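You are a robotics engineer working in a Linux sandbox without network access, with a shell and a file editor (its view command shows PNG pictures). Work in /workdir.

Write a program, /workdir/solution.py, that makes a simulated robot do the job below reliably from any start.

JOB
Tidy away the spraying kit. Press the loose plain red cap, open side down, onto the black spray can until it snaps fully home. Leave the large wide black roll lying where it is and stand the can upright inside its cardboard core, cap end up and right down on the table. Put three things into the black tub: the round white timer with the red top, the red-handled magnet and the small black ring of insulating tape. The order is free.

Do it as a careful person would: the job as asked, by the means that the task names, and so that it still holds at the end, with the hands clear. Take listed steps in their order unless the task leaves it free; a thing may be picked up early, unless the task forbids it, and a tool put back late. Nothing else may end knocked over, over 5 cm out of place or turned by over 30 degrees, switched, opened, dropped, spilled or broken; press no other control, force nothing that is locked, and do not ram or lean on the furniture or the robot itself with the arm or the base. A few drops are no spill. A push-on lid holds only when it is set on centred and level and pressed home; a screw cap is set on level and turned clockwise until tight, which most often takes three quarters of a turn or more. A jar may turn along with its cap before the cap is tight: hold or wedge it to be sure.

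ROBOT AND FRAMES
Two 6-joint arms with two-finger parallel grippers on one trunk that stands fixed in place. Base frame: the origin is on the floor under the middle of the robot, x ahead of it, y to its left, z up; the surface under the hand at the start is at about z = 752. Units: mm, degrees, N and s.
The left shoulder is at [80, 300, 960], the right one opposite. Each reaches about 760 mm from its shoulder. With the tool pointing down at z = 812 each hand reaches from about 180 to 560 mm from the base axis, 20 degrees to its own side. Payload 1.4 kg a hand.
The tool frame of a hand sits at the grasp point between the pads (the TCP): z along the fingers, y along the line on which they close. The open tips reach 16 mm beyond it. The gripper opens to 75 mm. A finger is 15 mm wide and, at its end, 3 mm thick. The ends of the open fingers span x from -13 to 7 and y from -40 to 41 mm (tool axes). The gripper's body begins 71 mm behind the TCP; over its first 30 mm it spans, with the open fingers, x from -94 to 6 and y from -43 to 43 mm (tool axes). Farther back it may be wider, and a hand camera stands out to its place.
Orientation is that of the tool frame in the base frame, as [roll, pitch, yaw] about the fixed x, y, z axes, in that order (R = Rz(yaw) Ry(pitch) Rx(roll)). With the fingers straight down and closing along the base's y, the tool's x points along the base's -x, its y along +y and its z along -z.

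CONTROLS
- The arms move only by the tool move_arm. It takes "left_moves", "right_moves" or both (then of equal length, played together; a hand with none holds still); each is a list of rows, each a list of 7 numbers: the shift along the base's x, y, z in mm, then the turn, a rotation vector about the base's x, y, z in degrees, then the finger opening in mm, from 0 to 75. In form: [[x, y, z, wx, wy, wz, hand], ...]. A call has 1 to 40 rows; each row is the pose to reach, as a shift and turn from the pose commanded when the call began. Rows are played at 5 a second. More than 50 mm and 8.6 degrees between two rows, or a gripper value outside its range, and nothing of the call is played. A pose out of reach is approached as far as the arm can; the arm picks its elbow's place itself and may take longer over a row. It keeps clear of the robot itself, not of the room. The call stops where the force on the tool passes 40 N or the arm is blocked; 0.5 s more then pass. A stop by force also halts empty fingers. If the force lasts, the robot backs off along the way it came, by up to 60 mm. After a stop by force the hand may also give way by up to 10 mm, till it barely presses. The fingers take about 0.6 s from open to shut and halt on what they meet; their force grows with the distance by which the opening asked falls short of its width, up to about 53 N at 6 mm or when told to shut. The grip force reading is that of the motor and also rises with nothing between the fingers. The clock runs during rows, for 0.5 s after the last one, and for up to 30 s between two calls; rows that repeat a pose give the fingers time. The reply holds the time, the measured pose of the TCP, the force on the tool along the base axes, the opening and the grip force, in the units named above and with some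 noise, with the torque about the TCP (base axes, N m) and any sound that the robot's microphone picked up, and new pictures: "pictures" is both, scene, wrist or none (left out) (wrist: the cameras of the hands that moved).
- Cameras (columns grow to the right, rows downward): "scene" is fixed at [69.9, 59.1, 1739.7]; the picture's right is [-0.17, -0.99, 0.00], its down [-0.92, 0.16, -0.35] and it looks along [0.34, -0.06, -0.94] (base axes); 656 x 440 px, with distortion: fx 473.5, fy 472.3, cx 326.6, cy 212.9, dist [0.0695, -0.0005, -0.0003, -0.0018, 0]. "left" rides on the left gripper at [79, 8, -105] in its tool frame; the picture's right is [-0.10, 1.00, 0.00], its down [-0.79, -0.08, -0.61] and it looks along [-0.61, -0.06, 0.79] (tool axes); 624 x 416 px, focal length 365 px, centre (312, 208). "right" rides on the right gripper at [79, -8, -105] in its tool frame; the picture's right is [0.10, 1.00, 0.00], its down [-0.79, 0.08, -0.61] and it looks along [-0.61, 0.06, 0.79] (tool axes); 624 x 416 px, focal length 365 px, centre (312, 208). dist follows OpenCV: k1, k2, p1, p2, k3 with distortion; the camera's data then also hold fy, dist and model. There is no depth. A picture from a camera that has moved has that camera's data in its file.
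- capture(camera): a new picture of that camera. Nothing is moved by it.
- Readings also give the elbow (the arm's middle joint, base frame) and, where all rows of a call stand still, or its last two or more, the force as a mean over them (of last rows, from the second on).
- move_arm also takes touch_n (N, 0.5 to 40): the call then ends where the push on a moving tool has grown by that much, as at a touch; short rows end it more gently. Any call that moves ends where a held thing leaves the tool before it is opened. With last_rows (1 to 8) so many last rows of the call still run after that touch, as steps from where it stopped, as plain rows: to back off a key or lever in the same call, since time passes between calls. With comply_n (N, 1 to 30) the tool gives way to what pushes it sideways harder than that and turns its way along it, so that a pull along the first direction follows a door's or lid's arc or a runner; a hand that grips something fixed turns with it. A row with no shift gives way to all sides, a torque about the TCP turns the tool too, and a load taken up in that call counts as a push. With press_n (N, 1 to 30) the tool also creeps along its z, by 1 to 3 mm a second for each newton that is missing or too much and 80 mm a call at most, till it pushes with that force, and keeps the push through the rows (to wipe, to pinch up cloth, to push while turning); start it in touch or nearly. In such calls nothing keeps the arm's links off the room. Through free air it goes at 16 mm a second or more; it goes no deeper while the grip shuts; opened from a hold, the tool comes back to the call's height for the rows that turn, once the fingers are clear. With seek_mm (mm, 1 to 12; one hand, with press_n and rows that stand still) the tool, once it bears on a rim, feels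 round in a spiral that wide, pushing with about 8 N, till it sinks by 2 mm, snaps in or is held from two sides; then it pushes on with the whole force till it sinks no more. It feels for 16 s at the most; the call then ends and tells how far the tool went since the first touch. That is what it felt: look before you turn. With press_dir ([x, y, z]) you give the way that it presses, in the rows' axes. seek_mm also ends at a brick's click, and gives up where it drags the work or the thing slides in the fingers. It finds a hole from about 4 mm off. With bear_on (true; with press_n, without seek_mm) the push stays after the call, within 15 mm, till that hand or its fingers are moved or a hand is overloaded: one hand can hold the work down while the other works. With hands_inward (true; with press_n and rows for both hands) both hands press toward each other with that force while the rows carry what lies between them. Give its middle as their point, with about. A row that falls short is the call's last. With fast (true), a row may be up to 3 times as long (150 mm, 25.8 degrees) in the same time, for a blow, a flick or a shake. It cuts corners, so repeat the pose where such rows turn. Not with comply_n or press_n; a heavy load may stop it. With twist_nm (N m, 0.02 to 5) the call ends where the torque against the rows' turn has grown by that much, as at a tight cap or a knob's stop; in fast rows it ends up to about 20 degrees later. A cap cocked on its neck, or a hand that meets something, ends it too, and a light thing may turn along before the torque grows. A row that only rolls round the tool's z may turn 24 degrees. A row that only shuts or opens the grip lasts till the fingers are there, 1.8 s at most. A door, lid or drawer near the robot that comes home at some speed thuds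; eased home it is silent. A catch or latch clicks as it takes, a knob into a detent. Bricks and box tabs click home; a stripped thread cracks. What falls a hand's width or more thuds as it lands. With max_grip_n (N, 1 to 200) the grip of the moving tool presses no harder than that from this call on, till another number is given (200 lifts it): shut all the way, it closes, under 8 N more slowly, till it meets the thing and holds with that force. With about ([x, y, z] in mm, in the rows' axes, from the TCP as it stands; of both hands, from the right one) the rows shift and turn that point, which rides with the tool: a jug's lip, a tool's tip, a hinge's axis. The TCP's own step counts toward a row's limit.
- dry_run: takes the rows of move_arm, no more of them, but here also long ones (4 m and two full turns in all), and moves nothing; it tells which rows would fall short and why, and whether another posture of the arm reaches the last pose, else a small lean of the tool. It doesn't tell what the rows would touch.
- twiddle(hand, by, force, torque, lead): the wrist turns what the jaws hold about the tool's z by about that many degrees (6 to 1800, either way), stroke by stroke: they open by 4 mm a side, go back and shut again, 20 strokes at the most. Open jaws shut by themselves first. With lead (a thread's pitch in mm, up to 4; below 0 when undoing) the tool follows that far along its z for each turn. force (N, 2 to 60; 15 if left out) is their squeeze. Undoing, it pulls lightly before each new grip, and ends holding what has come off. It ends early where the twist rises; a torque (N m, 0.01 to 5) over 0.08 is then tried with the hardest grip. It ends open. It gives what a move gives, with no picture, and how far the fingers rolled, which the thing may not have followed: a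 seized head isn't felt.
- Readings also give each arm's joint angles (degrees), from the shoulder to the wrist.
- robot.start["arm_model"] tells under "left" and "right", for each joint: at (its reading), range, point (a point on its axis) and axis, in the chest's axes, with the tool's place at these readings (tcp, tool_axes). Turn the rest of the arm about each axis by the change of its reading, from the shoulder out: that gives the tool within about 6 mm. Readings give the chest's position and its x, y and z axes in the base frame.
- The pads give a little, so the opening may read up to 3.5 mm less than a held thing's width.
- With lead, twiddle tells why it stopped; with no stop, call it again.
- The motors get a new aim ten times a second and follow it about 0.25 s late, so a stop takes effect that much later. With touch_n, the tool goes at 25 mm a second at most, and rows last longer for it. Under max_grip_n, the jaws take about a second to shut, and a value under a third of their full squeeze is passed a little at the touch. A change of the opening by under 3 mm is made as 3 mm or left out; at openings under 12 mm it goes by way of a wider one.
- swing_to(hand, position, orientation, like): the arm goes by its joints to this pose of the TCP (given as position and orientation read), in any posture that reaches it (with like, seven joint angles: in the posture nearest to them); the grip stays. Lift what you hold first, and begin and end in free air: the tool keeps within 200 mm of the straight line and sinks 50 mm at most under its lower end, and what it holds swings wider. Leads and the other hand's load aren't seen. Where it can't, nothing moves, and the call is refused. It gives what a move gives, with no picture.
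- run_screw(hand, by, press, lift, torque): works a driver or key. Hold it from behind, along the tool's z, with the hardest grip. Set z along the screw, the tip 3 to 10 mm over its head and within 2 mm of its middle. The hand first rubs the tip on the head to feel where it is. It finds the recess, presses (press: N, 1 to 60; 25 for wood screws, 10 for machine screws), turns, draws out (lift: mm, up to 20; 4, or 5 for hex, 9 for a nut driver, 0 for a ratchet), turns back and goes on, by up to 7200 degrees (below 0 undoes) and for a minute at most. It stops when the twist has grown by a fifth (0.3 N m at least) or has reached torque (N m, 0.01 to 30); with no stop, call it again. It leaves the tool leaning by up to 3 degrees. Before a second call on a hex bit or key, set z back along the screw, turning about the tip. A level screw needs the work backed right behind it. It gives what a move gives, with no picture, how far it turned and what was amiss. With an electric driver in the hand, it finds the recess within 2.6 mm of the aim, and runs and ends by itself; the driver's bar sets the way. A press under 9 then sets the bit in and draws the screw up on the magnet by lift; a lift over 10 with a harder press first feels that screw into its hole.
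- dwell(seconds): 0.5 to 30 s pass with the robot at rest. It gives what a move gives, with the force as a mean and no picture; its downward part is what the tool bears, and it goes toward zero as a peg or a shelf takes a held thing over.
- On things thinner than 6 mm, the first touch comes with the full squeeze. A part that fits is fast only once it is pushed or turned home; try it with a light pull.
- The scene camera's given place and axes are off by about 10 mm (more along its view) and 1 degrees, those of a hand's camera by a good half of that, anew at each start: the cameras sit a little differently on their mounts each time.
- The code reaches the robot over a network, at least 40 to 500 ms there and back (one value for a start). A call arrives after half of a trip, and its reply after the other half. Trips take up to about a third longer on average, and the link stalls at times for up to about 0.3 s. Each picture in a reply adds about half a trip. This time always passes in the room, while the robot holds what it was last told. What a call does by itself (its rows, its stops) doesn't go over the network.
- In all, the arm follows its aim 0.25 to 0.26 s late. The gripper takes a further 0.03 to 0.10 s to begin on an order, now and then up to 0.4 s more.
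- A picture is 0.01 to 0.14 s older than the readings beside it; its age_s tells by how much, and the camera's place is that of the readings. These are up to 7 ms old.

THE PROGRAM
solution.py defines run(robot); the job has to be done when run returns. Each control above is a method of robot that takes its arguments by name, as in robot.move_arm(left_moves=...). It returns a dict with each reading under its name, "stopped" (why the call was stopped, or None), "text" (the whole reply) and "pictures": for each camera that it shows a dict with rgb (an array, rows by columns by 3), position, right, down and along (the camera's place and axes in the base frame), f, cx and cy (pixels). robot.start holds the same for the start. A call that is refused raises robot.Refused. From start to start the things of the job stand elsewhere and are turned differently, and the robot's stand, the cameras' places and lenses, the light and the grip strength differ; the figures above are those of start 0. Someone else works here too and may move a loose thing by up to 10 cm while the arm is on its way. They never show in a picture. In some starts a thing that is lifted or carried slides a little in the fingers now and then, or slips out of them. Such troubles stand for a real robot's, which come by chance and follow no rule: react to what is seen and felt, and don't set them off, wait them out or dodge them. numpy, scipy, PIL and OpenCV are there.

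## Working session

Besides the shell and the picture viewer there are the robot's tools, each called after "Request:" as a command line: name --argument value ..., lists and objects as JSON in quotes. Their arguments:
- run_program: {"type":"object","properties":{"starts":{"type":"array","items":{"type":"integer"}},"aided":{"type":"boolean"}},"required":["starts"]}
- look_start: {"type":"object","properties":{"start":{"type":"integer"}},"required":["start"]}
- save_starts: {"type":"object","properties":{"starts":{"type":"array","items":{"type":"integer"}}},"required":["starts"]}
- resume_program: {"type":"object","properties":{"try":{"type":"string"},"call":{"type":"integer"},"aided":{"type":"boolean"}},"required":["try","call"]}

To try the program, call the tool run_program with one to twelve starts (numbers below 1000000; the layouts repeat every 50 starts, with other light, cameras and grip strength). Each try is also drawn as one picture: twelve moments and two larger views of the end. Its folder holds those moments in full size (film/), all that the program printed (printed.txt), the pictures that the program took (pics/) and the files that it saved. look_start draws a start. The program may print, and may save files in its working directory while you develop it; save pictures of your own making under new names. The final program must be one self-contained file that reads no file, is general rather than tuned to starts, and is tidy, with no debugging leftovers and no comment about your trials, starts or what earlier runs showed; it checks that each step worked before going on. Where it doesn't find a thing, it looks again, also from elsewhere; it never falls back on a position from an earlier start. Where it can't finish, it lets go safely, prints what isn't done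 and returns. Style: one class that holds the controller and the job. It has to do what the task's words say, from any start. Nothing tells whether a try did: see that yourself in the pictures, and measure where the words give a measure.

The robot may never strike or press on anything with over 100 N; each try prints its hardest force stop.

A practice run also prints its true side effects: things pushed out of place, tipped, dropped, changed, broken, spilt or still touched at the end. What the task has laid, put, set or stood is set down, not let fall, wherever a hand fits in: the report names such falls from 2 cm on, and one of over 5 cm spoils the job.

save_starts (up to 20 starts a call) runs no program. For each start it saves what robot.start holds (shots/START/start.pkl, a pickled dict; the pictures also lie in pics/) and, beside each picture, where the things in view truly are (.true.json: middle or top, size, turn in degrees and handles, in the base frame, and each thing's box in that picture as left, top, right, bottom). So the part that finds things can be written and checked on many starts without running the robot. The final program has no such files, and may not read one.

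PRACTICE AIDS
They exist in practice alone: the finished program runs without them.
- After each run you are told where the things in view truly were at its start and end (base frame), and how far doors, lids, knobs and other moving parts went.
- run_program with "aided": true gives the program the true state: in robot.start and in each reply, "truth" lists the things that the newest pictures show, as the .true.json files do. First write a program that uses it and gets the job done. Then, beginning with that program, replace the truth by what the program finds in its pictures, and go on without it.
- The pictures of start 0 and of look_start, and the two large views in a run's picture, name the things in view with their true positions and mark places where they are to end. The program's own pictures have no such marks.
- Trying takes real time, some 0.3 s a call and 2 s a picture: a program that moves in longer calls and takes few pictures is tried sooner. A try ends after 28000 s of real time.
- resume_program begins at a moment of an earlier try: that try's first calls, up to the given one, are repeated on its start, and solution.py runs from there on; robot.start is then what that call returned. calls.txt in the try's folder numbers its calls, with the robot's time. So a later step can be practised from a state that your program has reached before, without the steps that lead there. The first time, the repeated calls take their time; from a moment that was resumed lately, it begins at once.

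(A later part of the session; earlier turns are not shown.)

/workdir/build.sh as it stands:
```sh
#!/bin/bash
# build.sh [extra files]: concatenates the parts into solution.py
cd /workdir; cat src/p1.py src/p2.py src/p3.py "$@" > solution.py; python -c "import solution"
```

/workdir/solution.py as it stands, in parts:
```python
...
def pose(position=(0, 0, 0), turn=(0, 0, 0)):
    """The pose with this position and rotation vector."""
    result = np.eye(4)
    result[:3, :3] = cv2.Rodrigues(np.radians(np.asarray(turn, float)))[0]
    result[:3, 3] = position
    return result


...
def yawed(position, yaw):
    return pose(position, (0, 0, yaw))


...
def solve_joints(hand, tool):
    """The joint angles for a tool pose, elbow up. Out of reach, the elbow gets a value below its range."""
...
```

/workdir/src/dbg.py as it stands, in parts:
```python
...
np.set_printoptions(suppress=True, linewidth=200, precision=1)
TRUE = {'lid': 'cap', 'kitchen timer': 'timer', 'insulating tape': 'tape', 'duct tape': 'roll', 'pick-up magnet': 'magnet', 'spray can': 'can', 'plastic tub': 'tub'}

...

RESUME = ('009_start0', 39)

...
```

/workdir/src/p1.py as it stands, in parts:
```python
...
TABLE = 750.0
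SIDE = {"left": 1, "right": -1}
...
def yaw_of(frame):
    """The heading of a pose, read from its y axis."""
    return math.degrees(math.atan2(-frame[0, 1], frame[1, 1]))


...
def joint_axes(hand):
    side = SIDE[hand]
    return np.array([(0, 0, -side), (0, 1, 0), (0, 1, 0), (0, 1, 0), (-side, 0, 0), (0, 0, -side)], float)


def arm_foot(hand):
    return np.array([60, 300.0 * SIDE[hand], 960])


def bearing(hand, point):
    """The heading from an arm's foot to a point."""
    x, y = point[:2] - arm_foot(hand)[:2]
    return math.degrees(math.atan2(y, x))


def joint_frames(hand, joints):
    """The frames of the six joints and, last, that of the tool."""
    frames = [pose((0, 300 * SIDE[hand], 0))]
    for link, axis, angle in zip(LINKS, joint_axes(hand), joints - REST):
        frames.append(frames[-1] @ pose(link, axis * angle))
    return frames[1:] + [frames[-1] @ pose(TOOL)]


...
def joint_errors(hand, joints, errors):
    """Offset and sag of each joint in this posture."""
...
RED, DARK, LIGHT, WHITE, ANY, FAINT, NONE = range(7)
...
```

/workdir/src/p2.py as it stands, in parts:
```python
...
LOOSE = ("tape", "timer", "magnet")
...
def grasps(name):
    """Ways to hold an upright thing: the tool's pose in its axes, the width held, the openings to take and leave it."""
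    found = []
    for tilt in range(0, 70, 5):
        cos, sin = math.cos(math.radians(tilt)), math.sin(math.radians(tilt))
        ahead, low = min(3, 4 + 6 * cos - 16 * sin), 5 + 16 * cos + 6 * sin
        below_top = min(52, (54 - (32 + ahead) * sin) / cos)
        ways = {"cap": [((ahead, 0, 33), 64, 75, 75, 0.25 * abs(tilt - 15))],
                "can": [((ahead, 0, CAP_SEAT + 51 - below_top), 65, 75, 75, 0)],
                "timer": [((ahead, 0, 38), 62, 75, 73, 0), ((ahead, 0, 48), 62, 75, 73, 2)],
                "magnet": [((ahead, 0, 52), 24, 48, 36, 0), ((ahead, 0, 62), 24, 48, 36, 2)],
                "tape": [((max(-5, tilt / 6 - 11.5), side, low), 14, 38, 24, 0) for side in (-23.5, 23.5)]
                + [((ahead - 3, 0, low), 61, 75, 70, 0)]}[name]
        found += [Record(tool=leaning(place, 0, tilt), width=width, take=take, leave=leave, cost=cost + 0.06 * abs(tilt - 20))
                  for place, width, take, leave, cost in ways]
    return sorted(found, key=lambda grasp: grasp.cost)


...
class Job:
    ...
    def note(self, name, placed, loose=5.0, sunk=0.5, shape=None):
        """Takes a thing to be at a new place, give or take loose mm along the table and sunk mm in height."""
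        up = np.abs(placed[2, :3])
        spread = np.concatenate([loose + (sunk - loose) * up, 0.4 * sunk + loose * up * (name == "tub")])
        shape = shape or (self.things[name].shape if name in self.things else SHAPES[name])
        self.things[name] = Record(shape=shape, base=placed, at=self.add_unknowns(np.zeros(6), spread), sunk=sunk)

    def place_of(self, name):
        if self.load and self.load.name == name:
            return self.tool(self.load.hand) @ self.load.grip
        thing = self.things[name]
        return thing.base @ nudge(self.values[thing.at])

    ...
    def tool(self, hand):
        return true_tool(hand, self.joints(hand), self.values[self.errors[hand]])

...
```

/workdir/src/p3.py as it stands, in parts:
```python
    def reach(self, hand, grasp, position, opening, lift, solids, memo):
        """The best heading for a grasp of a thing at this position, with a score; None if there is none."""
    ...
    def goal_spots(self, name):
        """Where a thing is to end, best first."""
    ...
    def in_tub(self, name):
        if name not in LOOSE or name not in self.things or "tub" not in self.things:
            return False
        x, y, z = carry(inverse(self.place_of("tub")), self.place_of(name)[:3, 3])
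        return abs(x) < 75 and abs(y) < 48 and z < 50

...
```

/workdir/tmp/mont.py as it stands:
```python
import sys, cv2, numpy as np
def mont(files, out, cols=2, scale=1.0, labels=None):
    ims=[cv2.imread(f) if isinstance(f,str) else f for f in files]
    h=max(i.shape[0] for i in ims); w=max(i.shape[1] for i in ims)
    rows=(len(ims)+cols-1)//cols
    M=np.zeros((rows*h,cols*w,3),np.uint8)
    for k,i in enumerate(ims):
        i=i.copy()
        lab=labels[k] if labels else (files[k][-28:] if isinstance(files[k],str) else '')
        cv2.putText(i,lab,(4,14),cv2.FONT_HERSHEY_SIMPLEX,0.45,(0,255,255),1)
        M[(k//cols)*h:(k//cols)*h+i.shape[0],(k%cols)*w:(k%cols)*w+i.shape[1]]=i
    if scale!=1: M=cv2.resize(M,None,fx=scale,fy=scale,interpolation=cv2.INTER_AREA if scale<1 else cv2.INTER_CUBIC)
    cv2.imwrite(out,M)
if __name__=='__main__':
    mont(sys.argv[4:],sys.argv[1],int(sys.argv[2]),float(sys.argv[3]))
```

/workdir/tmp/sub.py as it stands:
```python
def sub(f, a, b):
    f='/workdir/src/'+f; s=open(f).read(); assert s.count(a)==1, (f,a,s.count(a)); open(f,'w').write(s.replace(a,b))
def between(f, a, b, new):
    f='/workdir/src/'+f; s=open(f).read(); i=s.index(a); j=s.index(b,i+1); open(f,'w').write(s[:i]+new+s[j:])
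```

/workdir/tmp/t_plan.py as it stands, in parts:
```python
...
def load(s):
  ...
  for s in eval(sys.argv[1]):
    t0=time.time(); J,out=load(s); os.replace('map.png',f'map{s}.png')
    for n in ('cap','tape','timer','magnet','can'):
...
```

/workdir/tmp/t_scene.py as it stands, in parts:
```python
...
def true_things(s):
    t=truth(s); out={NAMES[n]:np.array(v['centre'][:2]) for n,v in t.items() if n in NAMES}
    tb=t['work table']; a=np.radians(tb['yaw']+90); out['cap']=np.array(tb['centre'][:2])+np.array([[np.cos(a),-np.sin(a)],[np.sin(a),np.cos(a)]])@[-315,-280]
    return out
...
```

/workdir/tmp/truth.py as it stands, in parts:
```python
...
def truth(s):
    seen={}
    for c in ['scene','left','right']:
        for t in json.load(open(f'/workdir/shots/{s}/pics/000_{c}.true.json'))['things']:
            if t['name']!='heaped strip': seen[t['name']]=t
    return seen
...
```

```bash
cd /workdir/runs/010_start0 && cat log.txt | grep -v "^ *[0-9.]*   g" | cut -c1-230 | sed 's/MOVED.*//'; tail -12 log.txt | cut -c1-200; ls v*.jpg | tr '\n' ' '; python ../../tmp/mont.py ../../tmp/m.png 3 0.8 v06*.jpg v10*.jpg v12*.jpg v18*.jpg $(ls v*.jpg | tail -4) $(ls film/* | tail -1)
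```

```text
 82.5 LOOK 12 scene roll 1.0/0.87; timer 1.0/0.90; tape 1.0/0.84; tub 1.0/0.85; magnet 1.0/0.71; can 1.0/0.81 
 82.5 SURVEY {'tub': [556, -18, 750], 'roll': [565, -207, 750], 'timer': [654, 142, 750], 'tape': [253, 175, 750], 'can': [292, -92, 750], 'magnet': [432, -308, 750]} real 2 cpu 1 s, call 40
 82.5 PLAN tape right tilt 30 at [-5.  23.5 21.9] from [253. 175. 750.] hd 152 gap 15 -> tub [16.  0.  3.] hd 29 gap 8 score 7.0
112.8 LOOK 13 right tape 1.0/0.88 
115.2   fingers r 38 -> 37.8 grip 0.0
125.3 LOOK 14 right tape 0.8/0.84 
134.3   fingers r 0 -> 16.2 grip 9.8
146.2 LOOK 15 right tape 0.7/0.75 d[-0.4  1.   0.7 -0.4  0.1  0.2]; roll 0.6/0.86; timer 0.5/0.88; tub 0.6/0.74  
150.6 LOOK 16 right tape 0.7/0.61 d[ 0.9 -0.1 -0.3  0.  -0.2  0. ]; timer 0.6/0.88; tub 0.3/0.86 
163.1   fingers r 24 -> 24.3 grip 0.0
168.3   fingers r 75 -> 75.0 grip 0.1
168.3 LOOK 17 right timer 0.6/0.89; tape 0.6/0.40; tub 0.5/0.89 
175.8 LOOK 18 scene roll 1.0/0.87; timer 1.0/0.89; tape 1.0/0.43; tub 1.0/0.85; magnet 1.0/0.70; can 1.0/0.81 
175.8 SURVEY {'tub': [555, -17, 750], 'roll': [564, -208, 750], 'timer': [654, 141, 750], 'tape': [570, -14, 753], 'can': [293, -93, 750], 'magnet': [431, -308, 750]} real 196 cpu 21 s, call 77
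181.8 LOOK 19 left roll 0.9/0.69; timer 1.0/0.87; tape 0.8/0.43; tub 0.6/0.70 
186.0 LOOK 20 left timer 0.6/0.87; tub 0.2/0.00; tub 0.2/0.00 
191.8 LOOK 21 left roll 0.9/0.72; tape 0.5/0.39; tub 0.5/0.83; magnet 1.0/0.68 
191.8 PLAN timer left tilt 35 at [-0.3  0.  48. ] from [654. 141. 750.] hd -15 gap 35 -> tub [14. -0. 23.] hd -44 gap 14 score 10.6
196.5 LOOK 22 left timer 1.0/0.85; tub 0.3/0.47  
198.7   fingers l 75 -> 75.0 grip 0.0
201.8 LOOK 23 left timer 1.0/0.74; tub 0.3/0.48  
206.8   fingers l 0 -> 61.2 grip 15.9
214.6 LOOK 24 left timer 0.6/0.61 d[-0.   0.1  1.1 -0.2  0.2  0.1]; roll 0.5/0.69; tub 0.6/0.66; magnet 1.0/0.72  
219.6 LOOK 25 left timer 0.6/0.71 d[-0.2 -0.1  0.2 -0.1  0.2  0. ]; roll 0.8/0.58; tape 0.2/0.42; tub 0.3/0.65  
230.1   fingers l 73 -> 73.2 grip 0.0
234.7   fingers l 75 -> 73.2 grip 0.1
234.7 LOOK 26 left roll 0.8/0.53; timer 0.8/0.89; tub 0.4/0.63  
241.4 LOOK 27 scene roll 1.0/0.87; timer 1.0/0.90; tape 0.3/0.17; tub 1.0/0.85; magnet 1.0/0.70; can 1.0/0.81; tape 0.3/0.17 
241.4 SURVEY {'tub': [553, -11, 750], 'roll': [565, -209, 750], 'timer': [566, -9, 776], 'tape': [569, -15, 755], 'can': [293, -93, 750], 'magnet': [432, -309, 750]} real 344 cpu 28 s, call 107
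241.4 PLAN magnet right tilt 25 at [ 2.7  0.  62. ] from [ 432. -309.  750.] hd -1 gap 58 -> tub [-48.  -8.   3.] hd 19 gap 13 score 3.4
258.9 LOOK 28 right roll 0.7/0.85; tub 0.3/0.79; magnet 0.8/0.76 
261.5   fingers r 48 -> 48.0 grip 0.1
265.7 LOOK 29 right roll 0.4/0.83; tub 0.3/0.75; magnet 1.0/0.67 
270.9   fingers r 0 -> 24.9 grip 26.0
277.9 LOOK 30 right magnet 0.8/0.64 d[-0.2  0.5  0.6  0.9 -1.6 -0.3]; roll 0.5/0.87; timer 0.3/0.90; tape 0.1/0.00; tub 0.7/0.82 
281.6 LOOK 31 right magnet 0.8/0.53 d[ 0.   0.1  0.1  0.2 -0.2 -0.1]; roll 0.2/0.00; timer 0.4/0.82; tape 0.3/0.26; tub 0.4/0.80  
290.7   fingers r 36 -> 35.7 grip 0.1
295.8   fingers r 75 -> 74.7 grip 0.1
295.8 LOOK 32 right roll 0.2/0.00; timer 1.0/0.90; tape 0.2/0.10; tub 0.5/0.87; magnet 0.3/0.78  
301.6 LOOK 33 scene roll 1.0/0.87; timer 1.0/0.90; tape 0.2/0.11; tub 1.0/0.86; magnet 0.8/0.64; can 1.0/0.81; tape 0.2/0.11 
301.6 SURVEY {'tub': [555, -16, 750], 'roll': [564, -207, 750], 'timer': [566, -11, 775], 'tape': [568, -14, 756], 'can': [293, -93, 750], 'magnet': [508, -33, 756]} real 473 cpu 45 s, call 130
301.6 PLAN can right tilt 25 at [  2.7   0.  154.6] from [293. -93. 750.] hd 42 gap 74 -> roll [0. 0. 0.] hd 10 gap 90 score 14.5
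306.7 LOOK 34 right roll 0.5/0.88; timer 0.5/0.91; tape 0.1/0.00; tub 0.7/0.81; magnet 0.2/0.00; can 0.4/0.87  
309.1   fingers r 75 -> 74.7 grip 0.0
315.0 LOOK 35 right roll 0.4/0.87; tub 0.4/0.67; can 0.6/0.74 
318.4   fingers r 0 -> 65.1 grip 26.1
325.0 LOOK 36 right can 0.5/0.52 d[-1.1 -0.2 -0.1 -0.2  0.4  0.1]; roll 0.6/0.82; timer 0.6/0.87; tub 0.6/0.77; magnet 0.3/0.61 
330.7 LOOK 37 right can 0.4/0.54 d[ 0.4  0.1 -0.4  0.1  0.  -0. ]; timer 0.6/0.89; tub 0.4/0.84 
321.8   g r [285. -96. 934.] miss [ 0.5 -0.8 -0.7  0.  -0.   0.1] F [-0.2, 0.0, -6.7] o 65.1 
325.0   g r [ 428. -170.  966.] miss [-2.2  4.4 -1.9  0.3  0.6 -0.2] F [3.0, 2.7, -1.8] o 65.1 
325.0 LOOK 36 right can 0.5/0.52 d[-1.1 -0.2 -0.1 -0.2  0.4  0.1]; roll 0.6/0.82; timer 0.6/0.87; tub 0.6/0.77; magnet 0.3/0.61 
327.1   g r [ 426. -166.  979.] miss [ 0.2 -0.2 -0.4  0.2  0.   0. ] F [-3.7, -2.4, -6.9] o 65.1 
329.5   g r [ 567. -208.  981.] miss [ 0.9  0.7 -3.  -0.7  0.1  0.3] F [-12.6, -0.9, -9.1] o 65.1 
330.7   g r [ 567. -208.  966.] miss [-0.4  0.6 -7.7  0.   1.  -0.1] F [9.2, 2.0, -1.3] o 65.1 
330.7 LOOK 37 right can 0.4/0.54 d[ 0.4  0.1 -0.4  0.1  0.  -0. ]; timer 0.6/0.89; tub 0.4/0.84 
332.6   g r [ 567. -208.  967.] miss [ 0.4 -0.2  0.9  0.1 -0.3 -0.1] F [-0.2, -1.0, -6.2] o 65.1 
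333.7   g r [ 567. -208.  904.] miss [-7.2 -2.9 52.1  0.1  2.4 -0. ] F [-9.4, -1.5, -6.8] o 65.1 stopped in row 3 (right hand): the force on the tool changed
335.2   g r [ 567. -208.  904.] miss [-5.6 -1.4 47.7  0.1  2.1 -0.1] F [-5.4, -1.5, -2.7] o 65.1 stopped in row 4 (right hand): the force on the tool changed
336.6   g r [ 567. -208.  904.] miss [-6.2 -1.1 47.5  0.3  1.7 -0.2] F [-5.5, -2.2, -1.9] o 65.1 stopped in row 3 (right hand): the force on the tool changed
339.5   g r [ 567. -208.  904.] miss [28.5  4.1 35.3  0.  -8.4  0. ] F [2.7, 1.3, 5.5] o 65.1 
v12_scene.jpg v13_right.jpg v14_right.jpg v15_right.jpg v16_right.jpg v17_right.jpg v18_scene.jpg v19_left.jpg v20_left.jpg v21_left.jpg v22_left.jpg v23_left.jpg v24_left.jpg v25_left.jpg v26_left.jpg v27_scene.jpg v28_right.jpg v29_right.jpg v30_right.jpg v31_right.jpg v32_right.jpg v33_scene.jpg v34_right.jpg v35_right.jpg v36_right.jpg v37_right.jpg [ WARN:0@0.015] global loadsave.cpp:275 findDecoder imread_('v06*.jpg'): can't open/read file: check file path/integrity
[ WARN:0@0.015] global loadsave.cpp:275 findDecoder imread_('v10*.jpg'): can't open/read file: check file path/integrity
Traceback (most recent call last):
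  File "/workdir/runs/010_start0/../../tmp/mont.py", line 15, in <module>
    mont(sys.argv[4:],sys.argv[1],int(sys.argv[2]),float(sys.argv[3]))
    ~~~~^^^^^^^^^^^^^^^^^^^^^^^^^^^^^^^^^^^^^^^^^^^^^^^^^^^^^^^^^^^^^^
  File "/workdir/runs/010_start0/../../tmp/mont.py", line 4, in mont
    h=max(i.shape[0] for i in ims); w=max(i.shape[1] for i in ims)
  File "/workdir/runs/010_start0/../../tmp/mont.py", line 4, in <genexpr>
    h=max(i.shape[0] for i in ims); w=max(i.shape[1] for i in ims)
          ^^^^^^^
AttributeError: 'NoneType' object has no attribute 'shape'
```

View /workdir/tmp/m.png

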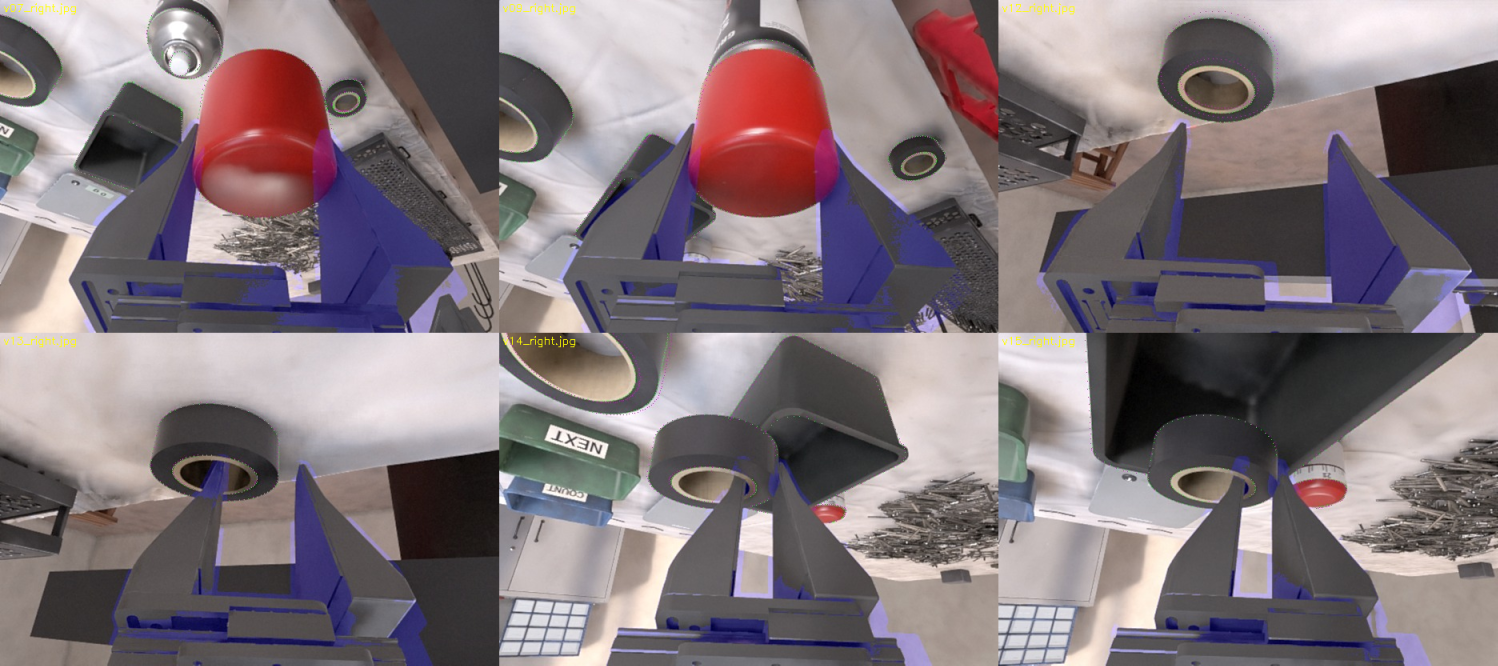

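```bash
cd /workdir/runs/010_start0 && rm ../../tmp/m.png; python ../../tmp/mont.py ../../tmp/m.png 3 0.8 v17*.jpg v32*.jpg v33*.jpg v35*.jpg v36*.jpg v37*.jpg; python - <<'EOF'
import pickle,numpy as np
f=open('calls.pkl','rb'); L=[]
while True:
    try: L.append(pickle.load(f))
    except EOFError: break
print('wall: move %.0f s over %d calls; capture %.0f s over %d'%(sum(l[4] for l in L if l[1]=='move_arm'),sum(l[1]=='move_arm' for l in L),sum(l[4] for l in L if l[1]=='capture'),sum(l[1]=='capture' for l in L)))
for l in L[-4:]:
    rows=np.array(l[2]['right_moves']); print(l[0],len(rows),rows[[0,1,2,-1]].round(1).tolist(),l[2].get('touch_n'),l[3]['right_position'],l[3]['right_orientation'],l[3]['right_joint angles'])
print(L[-2][3]['text']); print(L[-1][3]['text'])
EOF
```

```text
wall: move 500 s over 85 calls; capture 25 s over 26
147 12 [[-0.0, 0.0, -1.2, 0.0, 0.0, -0.0, 0.0], [0.0, 0.1, -4.7, 0.0, 0.0, -0.0, 0.0], [0.1, 0.2, -9.9, 0.0, 0.0, -0.0, 0.0], [-0.4, 1.3, -72.1, 0.1, 1.3, -0.2, 0.0]] 12 [560.0, -212.9, 955.4] [179.5, 23.2, -174.1] [9.9, 44.5, 0.0, 48.9, 63.4, 91.1, 3.7]
148 10 [[0.2, 0.2, -1.4, 0.0, -0.1, 0.0, 0.0], [0.8, 0.7, -5.4, 0.1, -0.2, 0.0, 0.0], [1.6, 1.5, -11.2, 0.2, -0.5, 0.0, 0.0], [7.7, 5.3, -52.9, 0.7, -2.2, -0.1, 0.0]] 15 [561.7, -211.3, 951.0] [179.5, 23.5, -174.0] [10.1, 44.5, 0.0, 50.0, 62.0, 91.2, 3.8]
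149 9 [[0.2, 0.1, -1.6, 0.0, -0.1, -0.0, 0.0], [0.8, 0.3, -6.0, 0.1, -0.3, -0.0, 0.0], [1.7, 0.7, -12.3, 0.2, -0.5, -0.1, 0.0], [6.3, 2.6, -47.5, 0.7, -2.0, -0.2, 0.0]] 15 [561.2, -211.0, 950.9] [179.7, 23.9, -173.9] [10.2, 43.8, 0.0, 51.3, 61.1, 91.4, 3.8]
150 9 [[0.2, 0.1, -1.6, 0.0, -0.1, -0.0, 0.0], [0.9, 0.2, -5.9, 0.2, -0.2, -0.0, 0.0], [1.8, 0.5, -12.2, 0.4, -0.4, -0.1, 0.0], [6.7, 0.4, -51.3, 0.9, -1.1, -0.4, 0.0]] 18 [596.7, -205.9, 939.5] [178.5, 34.1, -174.6] [10.0, 41.4, 0.0, 61.2, 43.3, 91.0, 3.8]
clock: 336.6
left_position: [240.3, 298.4, 1063.9]
left_orientation: [-179.2, 12.6, 177.6]
left_wrist_force: [-0.8, 0.2, -0.8]
left_moment: [-0.03, -0.01, -0.05]
left_opening: 73.2
left_grasp_force: 0.0
left_joint angles: [-0.2, -18.1, 0.0, 99.3, 86.3, 88.6, -2.5]
left_elbow: [-1.9, 300.0, 1211.1]
right_position: [561.2, -211.0, 950.9]
right_orientation: [179.7, 23.9, -173.9]
right_wrist_force: [-5.5, -2.2, -1.9]
right_moment: [-0.11, 0.03, -0.01]
right_opening: 65.1
right_grasp_force: 26.0
right_joint angles: [10.2, 43.8, 0.0, 51.3, 61.1, 91.4, 3.8]
right_elbow: [260.0, -264.0, 1150.0]
right joints allow a turn about the tool's z of: [110.0, -120.0]
chest position: [0.1, 0.1, 960.0]
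chest axes: [[1.0, 0.0, 0.0], [0.0, 1.0, 0.0], [0.0, 0.0, 1.0]]
stopped in row 3 (right hand): the force on the tool changed by as much as was asked; the commanded pose now lies on the row's line, as far along as the tool got
clock: 339.5
left_position: [240.4, 298.3, 1063.5]
left_orientation: [-179.2, 12.6, 177.6]
left_wrist_force: [-0.1, 0.4, -1.1]
left_moment: [0.02, 0.01, -0.03]
left_opening: 73.2
left_grasp_force: 0.1
left_joint angles: [-0.1, -18.1, 0.0, 99.3, 86.3, 88.6, -2.5]
left_elbow: [-1.9, 300.0, 1211.1]
right_position: [596.7, -205.9, 939.5]
right_orientation: [178.5, 34.1, -174.6]
right_wrist_force: [2.7, 1.3, 5.5]
right_moment: [-0.07, 0.11, 0.02]
right_opening: 65.1
right_grasp_force: 26.1
right_joint angles: [10.0, 41.4, 0.0, 61.2, 43.3, 91.0, 3.8]
right_elbow: [252.2, -266.0, 1158.1]
right joints allow a turn about the tool's z of: [110.0, -120.0]
chest position: [0.1, 0.1, 960.0]
chest axes: [[1.0, 0.0, 0.0], [0.0, 1.0, 0.0], [0.0, 0.0, 1.0]]
```

View /workdir/tmp/m.png

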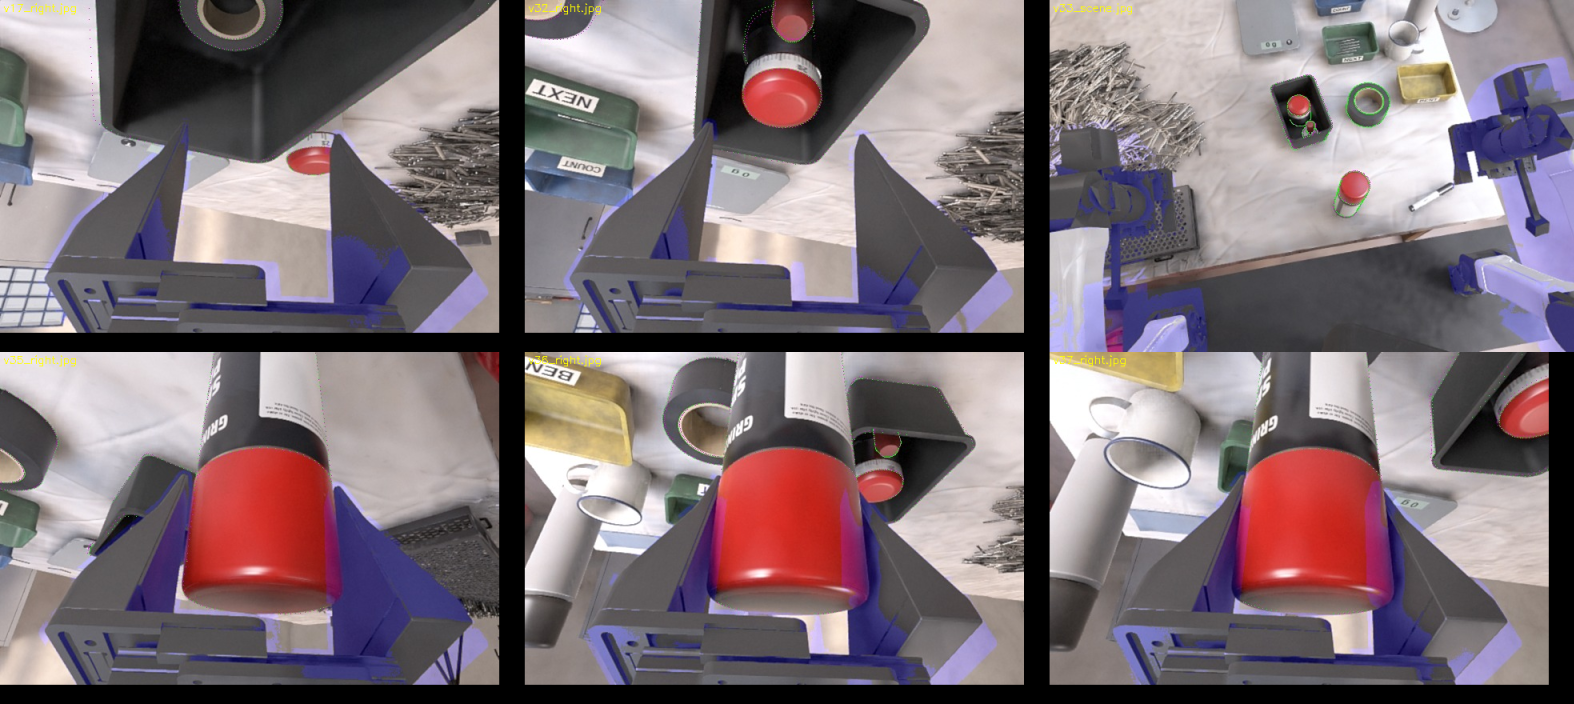

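```bash
cd /workdir && cat > tmp/lag.py <<'EOF'
import sys,pickle; sys.path.insert(0,'/workdir')
from solution import *
def calls(run):
    f=open(f'/workdir/runs/{run}/calls.pkl','rb'); L=[]
    while True:
        try: L.append(pickle.load(f))
        except EOFError: return L
def read(r,h):
    roll,pitch,yaw=r[h+'_orientation']; return yawed(r[h+'_position'],yaw)@pose(turn=(0,pitch,0))@pose(turn=(roll,0,0))
if __name__=='__main__':
  np.set_printoptions(precision=2,suppress=True,linewidth=200,floatmode='fixed',sign=' ')
  h=sys.argv[2]; cmd=None
  for n,name,kw,r,t in calls(sys.argv[1]):
    if name!='move_arm' or h+'_moves' not in kw: continue
    row=np.array(kw[h+'_moves'][-1]); T=read(r,h); q=solve_joints(h,T)
    if cmd is None or r['stopped'] or 'press_n' in kw: cmd=T.copy(); q0=q; print(n,'reset',(r['stopped'] or '')[:30],q.round(1)); continue
    c=cmd.copy(); c[:3,:3]=pose(turn=row[3:6])[:3,:3]@cmd[:3,:3]; c[:3,3]+=row[:3]; cmd=c
    if n>=int(sys.argv[3]): print(n,'%2d'%len(kw[h+'_moves']),'T' if 'touch_n' in kw else ' ','dq',(q-q0).clip(-9,9).round(1),'lag',solve_joints(h,cmd)-q,'xyz',(cmd-T)[:3,3].round(1),'o%.0f'%r[h+'_opening'],'J3 %.0f'%q[2])
    q0=q
EOF
python tmp/lag.py 010_start0 right 0 | sed 's/0 / /g; s/0]/]/g' | cut -c1-170
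```

```text
41 reset  [ 46.6  13.9  87.4  63.1  74.7 -21.4]
42 25   dq [ 9.0  9.0 -9.0  6.9 -9.0 -9.0] lag [ 0.25 -0.67  1.82 -1.46  0.06  0.47] xyz [-2.5 -0.6 -2.5] o75 J3 55
43  4   dq [ 0.2  2.0  3.8 -6.5  0.0  0.3] lag [ 0.2 -0.84  2.43 -1.61  0.49  0.91] xyz [-2.3 -3.9 -4.0] o75 J3 59
45  5   dq [ 0.0 -0.0 -0.0  0.0  0.0  0.0] lag [ 0.2 -0.83  2.45 -1.63  0.49  0.91] xyz [-2.3 -3.9 -4.1] o38 J3 59
46  3   dq [ 0.1 -0.0 -0.0  0.7 -0.0  0.1] lag [ 0.2 -1.96  2.11 -1.46  0.39  0.89] xyz [-0.8 -0.2  6.6] o38 J3 59
47  3   dq [ 0.1 -0.2 -0.4 -0.5  0.1  0.1] lag [ 0.09 -1.96  2.21 -1.74  0.28  0.83] xyz [ 0.1  0.2  6.3] o38 J3 59
48  3   dq [-0.1 -0.1  0.8  0.3 -0.1 -0.1] lag [-0.03 -1.93  2.08 -1.39  0.12  0.77] xyz [ 0.3 -0.7  6.6] o38 J3 59
49  3   dq [-0.1  0.1 -0.9 -0.1 -0.1 -0.0] lag [ 0.11 -1.96  1.99 -1.51  0.2  0.89] xyz [-0.2  0.5  7.3] o38 J3 58
5  3   dq [ 0.2 -0.1  0.9 -0.2  0.0  0.1] lag [ 0.14 -1.92  1.92 -1.15  0.46  0.9] xyz [-0.3 -0.9  6.9] o38 J3 59
51  3   dq [-0.1 -0.0 -0.8  0.4 -0.1 -0.0] lag [ 0.05 -1.71  1.72 -1.26  0.69  0.88] xyz [ 1.4 -0.6  6.0] o38 J3 59
52  7 T dq [ 0.2  2.7  3.5 -6.8  0.2  0.1] lag [ 0.06 -0.5  2.15 -1.37  0.75  0.9] xyz [-1.0 -5.5 -5.5] o38 J3 62
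54  3   dq [-0.2  0.2 -0.1  0.8  0.0 -0.1] lag [-0.1 -0.49  2.03 -1.27  0.31  0.79] xyz [-0.8 -5.2 -4.7] o38 J3 62
55  3   dq [ 0.1  0.2  0.2 -0.5 -0.1  0.1] lag [-0.02 -0.61  1.86 -1.66  0.04  0.64] xyz [-0.7 -1.9 -2.8] o38 J3 62
56  3   dq [ 0.0  0.2 -1.5  0.8 -0.1 -0.4] lag [-0.11 -1.27  2.79 -2.24  0.03  0.71] xyz [-0.3 -2.7 -1.4] o38 J3 61
57  3   dq [-0.1 -0.2  1.6 -1.2 -0.1  0.1] lag [-0.1 -1.79  2.67 -1.78  0.12  1.2] xyz [-0.2 -2.8  3.3] o38 J3 62
58  8   dq [ 0.1 -0.1  0.3 -0.3  0.0  0.4] lag [-0.21 -1.64  2.37 -1.44  0.12  0.84] xyz [ 0.7 -3.1  3.4] o16 J3 63
59  6   dq [-0.2 -1.2 -1.9  4.7 -0.0 -0.2] lag [-0.23 -2.61  1.94 -1.62  0.14  0.73] xyz [  3.6   1.9  12.8] o16 J3 61
6  4   dq [-0.2 -3.5 -5.1  8.2  0.0 -0.2] lag [-0.2 -2.15  1.03 -0.72  0.11  0.41] xyz [  2.8   1.0  12.8] o16 J3 56
61 39   dq [-9.0 -9.0  9.0 -9.0  9.0  9.0] lag [-0.34  0.31 -0.95  0.9  0.5  0.77] xyz [ 2.4 -2.9  1.7] o16 J3 94
63  9   dq [ 6.6  9.0 -9.0  9.0  1.9  6.7] lag [ 0.09  0.77 -1.28  0.88  0.83  0.9] xyz [ 0.7 -0.6 -1.3] o16 J3 41
64  3   dq [-0.0  0.6  3.2 -3.6  0.2  0.3] lag [ 0.08 -0.13  0.22  0.05  0.92  0.78] xyz [-0.0 -1.5 -0.0] o16 J3 45
66  3   dq [ 0.2 -0.6  1.1 -0.5  0.0  0.1] lag [ 0.12 -1.15 -0.05  0.53  1.05  0.8] xyz [ 0.5 -1.1 10.8] o16 J3 46
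67  3   dq [ 0.1 -0.4  0.0  1.3  0.3  0.2] lag [ 0.06 -1.14 -0.04  0.14  0.94  0.67] xyz [ 2.0 -0.7 11.2] o16 J3 46
68  3   dq [ 0.0 -0.0  0.2 -0.9  0.2  0.1] lag [-0.08 -1.19 -0.22 -0.22  0.51  0.28] xyz [  4.1   0.0  13.2] o16 J3 46
69 reset stopped in row 3 (right hand): [ 31.5  58.2  46.4  44.9  92.2   6.7]
7 16 T dq [ 0.1  4.6  9.0 -9.0 -0.5 -0.3] lag [ 0.02  1.43 -0.51  0.56 -0.21 -0.04] xyz [ -4.0  -1.5 -11.9] o16 J3 58
71  5   dq [-0.1 -0.0  0.0 -0.2 -0.1  0.0] lag [ 0.07  1.44 -0.56  0.71 -0.15 -0.08] xyz [ -4.5  -1.4 -11.9] o24 J3 58
72 13   dq [-0.2 -4.8 -9.0  9.0 -0.0 -0.3] lag [-0.08 -0.2 -1.56  1.82 -0.17  0.01] xyz [-0.4 -0.6  8.4] o24 J3 47
73  5   dq [-0.0 -0.7  0.4 -0.3 -0.1 -0.2] lag [-0.08  0.55 -1.95  2.07 -0.03  0.22] xyz [-0.8 -1.1  3.0] o75 J3 47
75  3   dq [-0.1  0.1 -2.6  2.6  0.1  0.0] lag [-0.09  0.77 -2.93  2.91 -0.16  0.16] xyz [-1.2 -1.1  5.3] o75 J3 45
76 25   dq [-9.0 -9.0  9.0  9.0 -0.0 -1.4] lag [-0.96  0.11 -0.08  0.83 -0.29 -0.69] xyz [-3.2 -2.6 -0.0] o75 J3 99
108 16   dq [-2.1  9.0  9.0 -9.0  0.0 -0.9] lag [-0.81  0.2 -0.08  0.42 -0.49 -0.56] xyz [-1.7 -4.3 -1.3] o75 J3 114
11  5   dq [-0.1  0.1 -0.0 -0.5 -0.1 -0.1] lag [-0.76  0.13 -0.05  0.96 -0.4 -0.49] xyz [-4.0 -4.1 -1.6] o48 J3 114
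111  3   dq [-0.1 -1.7  1.9 -0.4 -0.0 -0.0] lag [-0.76 -0.85  0.27  1.16 -0.44 -0.5] xyz [-5.1 -3.9  2.7] o48 J3 116
112  9 T dq [-0.1  5.7  4.8 -9.0  0.1  0.1] lag [-0.63  0.45  0.21  0.48 -0.57 -0.59] xyz [-4.8 -2.7 -4.2] o48 J3 121
114  3   dq [ 0.1  0.4 -0.0 -1.1 -0.4 -0.4] lag [-0.42  0.54 -0.83  1.11 -0.29 -0.23] xyz [-0.3 -2.1 -0.8] o48 J3 121
115  8   dq [ 0.1  0.1 -0.1  0.1 -0.0  0.0] lag [-0.52  0.44 -0.74  1.02 -0.28 -0.23] xyz [-0.3 -2.8 -0.5] o25 J3 121
116  6   dq [-0.1 -3.0 -1.8  6.1  0.0 -0.0] lag [-0.43 -0.84 -1.15  1.11 -0.28 -0.17] xyz [ 4.7 -2.2  9.4] o25 J3 119
117  3   dq [ 0.1 -1.7 -1.6  3.4  0.0  0.0] lag [-0.45 -0.87 -1.12  1.11 -0.29 -0.19] xyz [ 4.1 -2.4  9.6] o25 J3 118
118 15   dq [ 9.0  9.0 -9.0  9.0  5.6  9.0] lag [ 0.06  0.03 -0.46  0.71 -0.11  0.44] xyz [-1.3  0.5  1.5] o25 J3 82
12  6   dq [-1.9  9.0 -9.0  9.0 -1.1 -2.1] lag [-0.35  0.81 -1.88  1.77 -0.4 -0.32] xyz [ 0.2 -2.6  1.0] o25 J3 48
121  3   dq [-0.0  1.0  1.4 -1.7  0.2 -0.5] lag [-0.22 -0.01  0.3  0.21  0.18 -0.05] xyz [-0.4 -3.3 -1.7] o25 J3 49
123  3   dq [-0.1 -0.1  0.3 -0.3  0.1 -0.1] lag [-0.28 -1.11  0.41  0.32  0.19  0.04] xyz [-0.1 -3.7  7.4] o25 J3 49
124 16 T dq [ 0.2  2.3  9.0 -9.0  0.3  0.3] lag [-0.21  0.26  0.22  0.23  0.02  0.47] xyz [-1.4 -2.8 -3.7] o25 J3 66
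125  5   dq [ 0.0 -0.0  0.1 -0.5  0.2  0.1] lag [-0.23  0.3  0.13  0.75 -0.15  0.41] xyz [-3.1 -3.5 -4.1] o36 J3 66
126 13   dq [-0.3 -3.1 -9.0  9.0 -0.2 -0.2] lag [-0.3  0.01 -0.83  1.59 -0.16  0.12] xyz [-1.8 -3.7  2.8] o36 J3 50
127  5   dq [-0.0  0.1 -0.5  0.6  0.0 -0.0] lag [-0.26 -0.08 -0.35  0.98 -0.19  0.14] xyz [-1.4 -2.9  1.6] o75 J3 50
129 22   dq [-9.0 -9.0  9.0  9.0 -5.0 -9.0] lag [-1.27  0.18 -0.61  1.14 -0.43 -0.83] xyz [-3.0 -3.2  2.0] o75 J3 100
131 15   dq [ 9.0  9.0  6.3 -9.0 -1.1 -0.6] lag [ 0.25  0.21 -0.44  0.58 -0.27 -0.02] xyz [-1.8  1.3  0.7] o75 J3 107
133  5   dq [ 0.1  0.1 -0.1  0.1 -0.0  0.0] lag [ 0.14  0.14 -0.38  0.48 -0.27 -0.03] xyz [-1.3  0.9  0.8] o75 J3 107
134  3   dq [ 0.7 -0.8  0.3 -0.5  0.4  0.4] lag [ 0.19 -0.58  0.24  0.59  0.16  0.69] xyz [-3.5 -1.7  1.0] o75 J3 107
135 15 T dq [ 0.7  3.0  9.0 -9.0  0.3  0.9] lag [ 0.07  0.54  0.1  0.52 -0.01  0.43] xyz [-2.9 -1.6 -3.8] o75 J3 124
137  8   dq [-0.0  0.1  0.0 -0.2  0.1 -0.0] lag [ 0.07  0.43  0.06  0.76 -0.12  0.43] xyz [-3.6 -1.8 -3.3] o65 J3 124
138  6   dq [-0.1 -0.7 -3.5  6.9 -0.1 -0.1] lag [-0.12 -1.44 -1.45  0.42 -0.14  0.22] xyz [  4.9   4.4  14.5] o65 J3 120
139  3   dq [-0.2 -0.8 -2.6  3.4 -0.1 -0.1] lag [-0.04 -1.32 -1.71  0.56 -0.16  0.18] xyz [  4.6   4.6  15.2] o65 J3 118
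14 12   dq [-9.0  9.0 -9.0  6.4  4.9  8.7] lag [-0.58 -0.79 -1.13 -0.25 -0.06  0.1] xyz [ 6.7 -1.5 11.7] o65 J3 94
142  3   dq [ 0.0 -0.1 -3.2  3.4  0.2  0.0] lag [-0.62 -1.4 -1.32 -0.2 -0.29  0.01] xyz [ 6.3 -1.3 16.6] o65 J3 91
143  9   dq [-9.0  9.0 -9.0  9.0 -5.6 -9.0] lag [-0.37 -0.49 -1.82  0.11 -0.43 -0.28] xyz [ 4.7 -1.6 14.0] o65 J3 41
144  3   dq [ 0.3 -0.8  5.8 -4.1  0.9 -0.1] lag [-0.04 -2.64 -0.62 -0.85  0.02 -0.3] xyz [  4.9   0.2  27.3] o65 J3 47
146  3   dq [-0.1 -1.3  0.5 -0.5 -0.0 -0.0] lag [-0.23 -2.25 -1.15 -0.43 -0.23 -0.06] xyz [ 4.6 -0.7 26.4] o65 J3 48
147 reset stopped in row 3 (right hand): [  9.9  44.5  48.9  63.4  91.1   3.7]
148 reset stopped in row 4 (right hand): [ 10.1  44.5  50.1  62.0  91.1   3.7]
149 reset stopped in row 3 (right hand): [ 10.2  43.7  51.5  61.0  91.4   3.7]
15  9 T dq [-0.2 -2.4  9.0 -9.0 -0.3  0.0] lag [-0.1  2.16  2.52  4.29 -0.31  0.36] xyz [-28.8  -4.7 -39.9] o65 J3 61
```

```bash
cd /workdir && cat > tmp/fric.py <<'EOF'
import sys; sys.path.insert(0,'/workdir/tmp')
from lag import *
np.set_printoptions(precision=2,suppress=True,linewidth=200)
def torques(h,r):
    q=solve_joints(h,read(r,h)); fr=joint_frames(h,q); F=np.array(r[h+'_wrist_force']); M=np.array(r[h+'_moment'])
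    ax=[f[:3,:3]@a for f,a in zip(fr,joint_axes(h))]
    return q,np.array([-a@(M+np.cross((fr[-1][:3,3]-f[:3,3])/1000,F)) for a,f in zip(ax,fr)])
def over(h,q):
    e=np.zeros(19); e[6:10]=100; return joint_errors(h,q,e)
if __name__=='__main__':
  D=[];K=[]
  for run in sys.argv[1:]:
    for h in SIDE:
        cmd=None; prev=None
        for n,name,kw,r,t in calls(run):
            if name!='move_arm' or h+'_moves' not in kw: continue
            rows=np.array(kw[h+'_moves']); T=read(r,h); q,tau=torques(h,r)
            if cmd is None or r['stopped'] or 'press_n' in kw: cmd=T.copy(); prev=None; continue
            def at(row): c=cmd.copy(); c[:3,:3]=pose(turn=row[3:6])[:3,:3]@cmd[:3,:3]; c[:3,3]+=row[:3]; return c
            qs=[solve_joints(h,at(x)) for x in rows]; cmd=at(rows[-1]); lag=qs[-1]-q
            if prev is not None:
                if np.abs(q-prev[0]).max()<10 and q[2]>70: K.append((lag-prev[1],tau-prev[2]))
                late=qs[-1]-qs[len(qs)*2//3-1] if len(qs)>4 else q-prev[0]
                D.append((q,tau,np.where((np.abs(late)>0.7)&(np.abs(q-prev[0])>0.7),np.sign(late),0),over(h,q),60<r[h+'_opening']<66 and r[h+'_grasp_force']>20))
            prev=q,lag,tau
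  dl,dt=np.array(K).transpose(1,0,2); print('Nm/deg',(dl*dt).sum(0)/(dl*dl).sum(0),(dt*dt).sum(0)/(dl*dt).sum(0),len(K))
  for j in range(6):
    S=np.array([(d[1][j],d[2][j],abs(d[3][j])/100) for d in D if d[2][j] and not d[4]])
    A=np.c_[np.ones(len(S)),S[:,2],S[:,1],S[:,1]*S[:,2]]; x=np.linalg.lstsq(A,S[:,0],rcond=None)[0]
    print(j+1,len(S),'bias %.2f+%.2f*o  friction %.2f+%.2f*o'%tuple(x),'o %.1f..%.1f'%(S[:,2].min(),S[:,2].max()),'sd %.2f'%(S[:,0]-A@x).std())
    if j==1: print(S[np.argsort(S[:,2])].T)
EOF
python tmp/fric.py 010_start0
```

```text
Nm/deg [ 0.37  0.6   1.41 -0.13  0.41  0.08] [ 28.84   1.82   5.11 -91.14   2.     1.71] 12
1 10 bias -0.01+0.00*o  friction 0.05+0.00*o o 0.0..0.0 sd 0.35
2 27 bias 1.20+-0.47*o  friction 0.47+-0.02*o o 1.8..5.8 sd 1.23
[[-0.44 -0.23 -0.37  0.15  0.11 -0.9  -1.27 -1.63  0.26  0.4  -0.   -0.2  -0.44 -1.42 -1.63  0.76  0.92  0.48 -2.6   0.77 -0.71 -0.36 -2.34 -3.57 -3.57 -2.85  1.57]
 [-1.   -1.   -1.    1.   -1.    1.   -1.   -1.    1.   -1.    1.   -1.    1.    1.   -1.    1.    1.    1.    1.    1.    1.   -1.    1.   -1.    1.    1.    1.  ]
 [ 1.78  1.81  1.82  2.95  2.95  2.97  3.52  3.52  3.52  3.54  3.6   3.82  4.26  4.29  4.66  4.69  4.71  4.75  5.08  5.09  5.11  5.5   5.5   5.56  5.57  5.77  5.78]]
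3 39 bias 2.54+-1.01*o  friction -1.39+0.88*o o 2.4..3.4 sd 1.18
4 39 bias 0.12+-1.15*o  friction -0.36+0.08*o o 0.0..0.8 sd 1.31
5 7 bias 0.16+-0.44*o  friction -0.19+1.45*o o 0.0..0.2 sd 0.12
6 11 bias -0.00+0.00*o  friction 0.03+0.00*o o 0.0..0.0 sd 0.09
```

```bash
cd /workdir
cat > tmp/t_tub.py <<'EOF'
import sys; sys.path.insert(0,'/workdir/tmp')
from t_plan import *
import copy
os.makedirs('states',exist_ok=True)
for s in eval(sys.argv[1]):
    J,out=load(s); t=truth(s).get('plastic tub')
    T=true_things(s)
    for n in T: J.note(n,yawed([*T[n],TABLE],t['yaw'] if n=='tub' else 0))
    J.newest={}; pickle.dump({k:v for k,v in vars(J).items() if k not in('robot','log')},open(f'states/{s}.pkl','wb'))
    os.replace('map.png',f'map{s}.png')
    P=J.place_of('tub'); h=min(SIDE,key=lambda h:math.dist(arm_foot(h)[:2],P[:2,3]))
    o=[]
    for n in ('tape','timer','magnet'):
        if n not in J.things: continue
        solids=[x for x in J.solids([n,'cap','can']+[m for m in LOOSE if not J.in_tub(m)])]; best=None; memo={}
        for g,hand in itertools.product(grasps(n),SIDE):
            for spot in J.goal_spots(n):
                if best and best[0]>=15-g.cost-spot.cost: break
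                l=J.reach(hand,g,spot.position+(0,0,8),g.leave,spot.lift-8,solids,memo)
                if l and (not best or l.score-g.cost-spot.cost>best[0]): best=(l.score-g.cost-spot.cost,g,hand,spot,l)
        if not best: o.append(n+' NONE'); break
        o.append('%s %s%.0f w%d gap%.0f s%.0f'%(n,best[2][0],np.degrees(np.arccos(-best[1].tool[2,2])),best[1].width,best[4].gap,best[0])); J.note(n,pose(best[3].position))
    print(s,h[0],'D %.0f/%.0f yaw %.0f'%(*sorted(math.dist(arm_foot(k)[:2],P[:2,3]) for k in SIDE),(yaw_of(P)-bearing(h,P[:3,3])+90)%180-90),', '.join(o),out,flush=True)
EOF
python - <<'EOF'
import sys; sys.path.insert(0,'/workdir/tmp')
from sub import *
sub('p2.py','((ahead, 0, 38), 62, 75, 73, 0), ((ahead, 0, 48), 62, 75, 73, 2)','((ahead, 0, 38), 62, 75, 71, 0), ((ahead, 0, 48), 62, 75, 71, 1)')
sub('dbg.py',"RESUME = ('009_start0', 39)","RESUME = None")
EOF
./build.sh src/dbg.py; cd tmp; export OPENBLAS_NUM_THREADS=1; (python t_tub.py "range(0,20)" > a.txt 2>&1 &  python t_tub.py "range(20,40)" > b.txt 2>&1; wait); cat a.txt b.txt | sort -k4 -n
```

```text
28 r D 376/768 yaw 24 tape r30 w14 gap8 s7, timer r25 w62 gap13 s12, magnet r25 w24 gap12 s4 ['no roll', 'no magnet']
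5 r D 408/753 yaw 23 tape r30 w14 gap8 s7, timer r20 w62 gap13 s12, magnet r25 w24 gap12 s4 ['no tub']
38 l D 452/887 yaw -53 tape l25 w14 gap8 s7, timer l20 w62 gap14 s13, magnet l20 w24 gap12 s2 []
16 l D 558/627 yaw -29 tape l30 w14 gap8 s7, timer l30 w62 gap14 s12, magnet l20 w24 gap12 s4 ['no magnet']
0 r D 570/592 yaw -21 tape r30 w14 gap8 s7, timer l40 w62 gap14 s11, magnet r20 w24 gap12 s4 ['no magnet']
24 l D 578/583 yaw 43 tape l30 w14 gap8 s7, timer l35 w62 gap14 s12, magnet r25 w24 gap12 s4 ['no roll']
10 l D 579/626 yaw -61 tape l30 w14 gap8 s7, timer l35 w62 gap14 s12, magnet l40 w24 gap12 s1 []
13 l D 588/602 yaw -7 tape l30 w14 gap8 s6, timer r35 w62 gap14 s12, magnet r40 w24 gap10 s-1 ['no magnet']
12 l D 601/674 yaw -86 tape l35 w61 gap7 s6, timer l35 w62 gap14 s12, magnet l35 w24 gap9 s-0 []
15 l D 601/604 yaw 51 tape l35 w14 gap8 s7, timer l40 w62 gap14 s11, magnet r30 w24 gap11 s4 []
17 l D 614/683 yaw 23 tape l40 w14 gap8 s6, timer l45 w62 gap10 s6, magnet l35 w24 gap13 s3 ['no magnet', 'WRONG tub']
8 r D 614/668 yaw -86 tape r35 w61 gap7 s5, timer r40 w62 gap14 s12, magnet r40 w24 gap9 s-1 []
27 l D 625/711 yaw -38 tape l40 w14 gap5 s3, timer l45 w62 gap13 s9, magnet l40 w24 gap13 s2 []
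21 l D 626/664 yaw -77 tape l40 w61 gap8 s2, timer l40 w62 gap14 s10, magnet l40 w24 gap10 s-1 []
31 r D 631/652 yaw -24 tape r40 w14 gap7 s2, timer r50 w62 gap9 s5, magnet r35 w24 gap13 s3 []
2 r D 635/656 yaw -82 tape l50 w14 gap3 s-0, timer r45 w62 gap14 s12, magnet l45 w24 gap13 s2 []
29 l D 636/715 yaw -62 tape l45 w14 gap5 s-1, timer l45 w62 gap14 s9, magnet l45 w24 gap10 s-2 ['no magnet']
22 l D 638/666 yaw 23 tape l45 w14 gap4 s2, timer l50 w62 gap9 s5, magnet l40 w24 gap13 s3 []
9 l D 647/772 yaw -87 tape l45 w14 gap3 s-2, timer l50 w62 gap14 s8, magnet l45 w24 gap13 s10 []
25 l D 652/654 yaw -82 tape NONE ['no roll']
14 l D 654/722 yaw 12 tape l50 w14 gap3 s-3, timer l50 w62 gap7 s2, magnet l40 w24 gap13 s4 ['no magnet']
20 r D 656/676 yaw -77 tape NONE ['no can']
3 r D 658/662 yaw 34 tape NONE []
11 l D 663/734 yaw 2 tape l40 w14 gap3 s-5, timer l45 w62 gap9 s5, magnet NONE ['no tape']
19 l D 667/734 yaw -77 tape NONE []
7 l D 689/733 yaw 11 tape NONE []
39 l D 697/716 yaw -42 tape NONE []
26 l D 699/742 yaw 51 tape NONE []
18 l D 701/711 yaw 34 tape NONE ['no magnet']
33 l D 701/760 yaw -8 tape NONE []
37 l D 702/828 yaw -87 tape NONE ['no magnet']
23 l D 708/807 yaw -70 tape NONE []
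36 r D 719/763 yaw 69 tape NONE []
34 l D 723/768 yaw -20 tape NONE ['no can']
30 l D 726/727 yaw -55 tape NONE []
35 r D 730/736 yaw -34 tape NONE ['no magnet']
32 l D 738/812 yaw -65 tape NONE ['no magnet']
4 l D 762/772 yaw 21 tape NONE ['no magnet']
6 l D 762/797 yaw 72 tape NONE ['no magnet']
1 l D 763/825 yaw -50 tape NONE []
```

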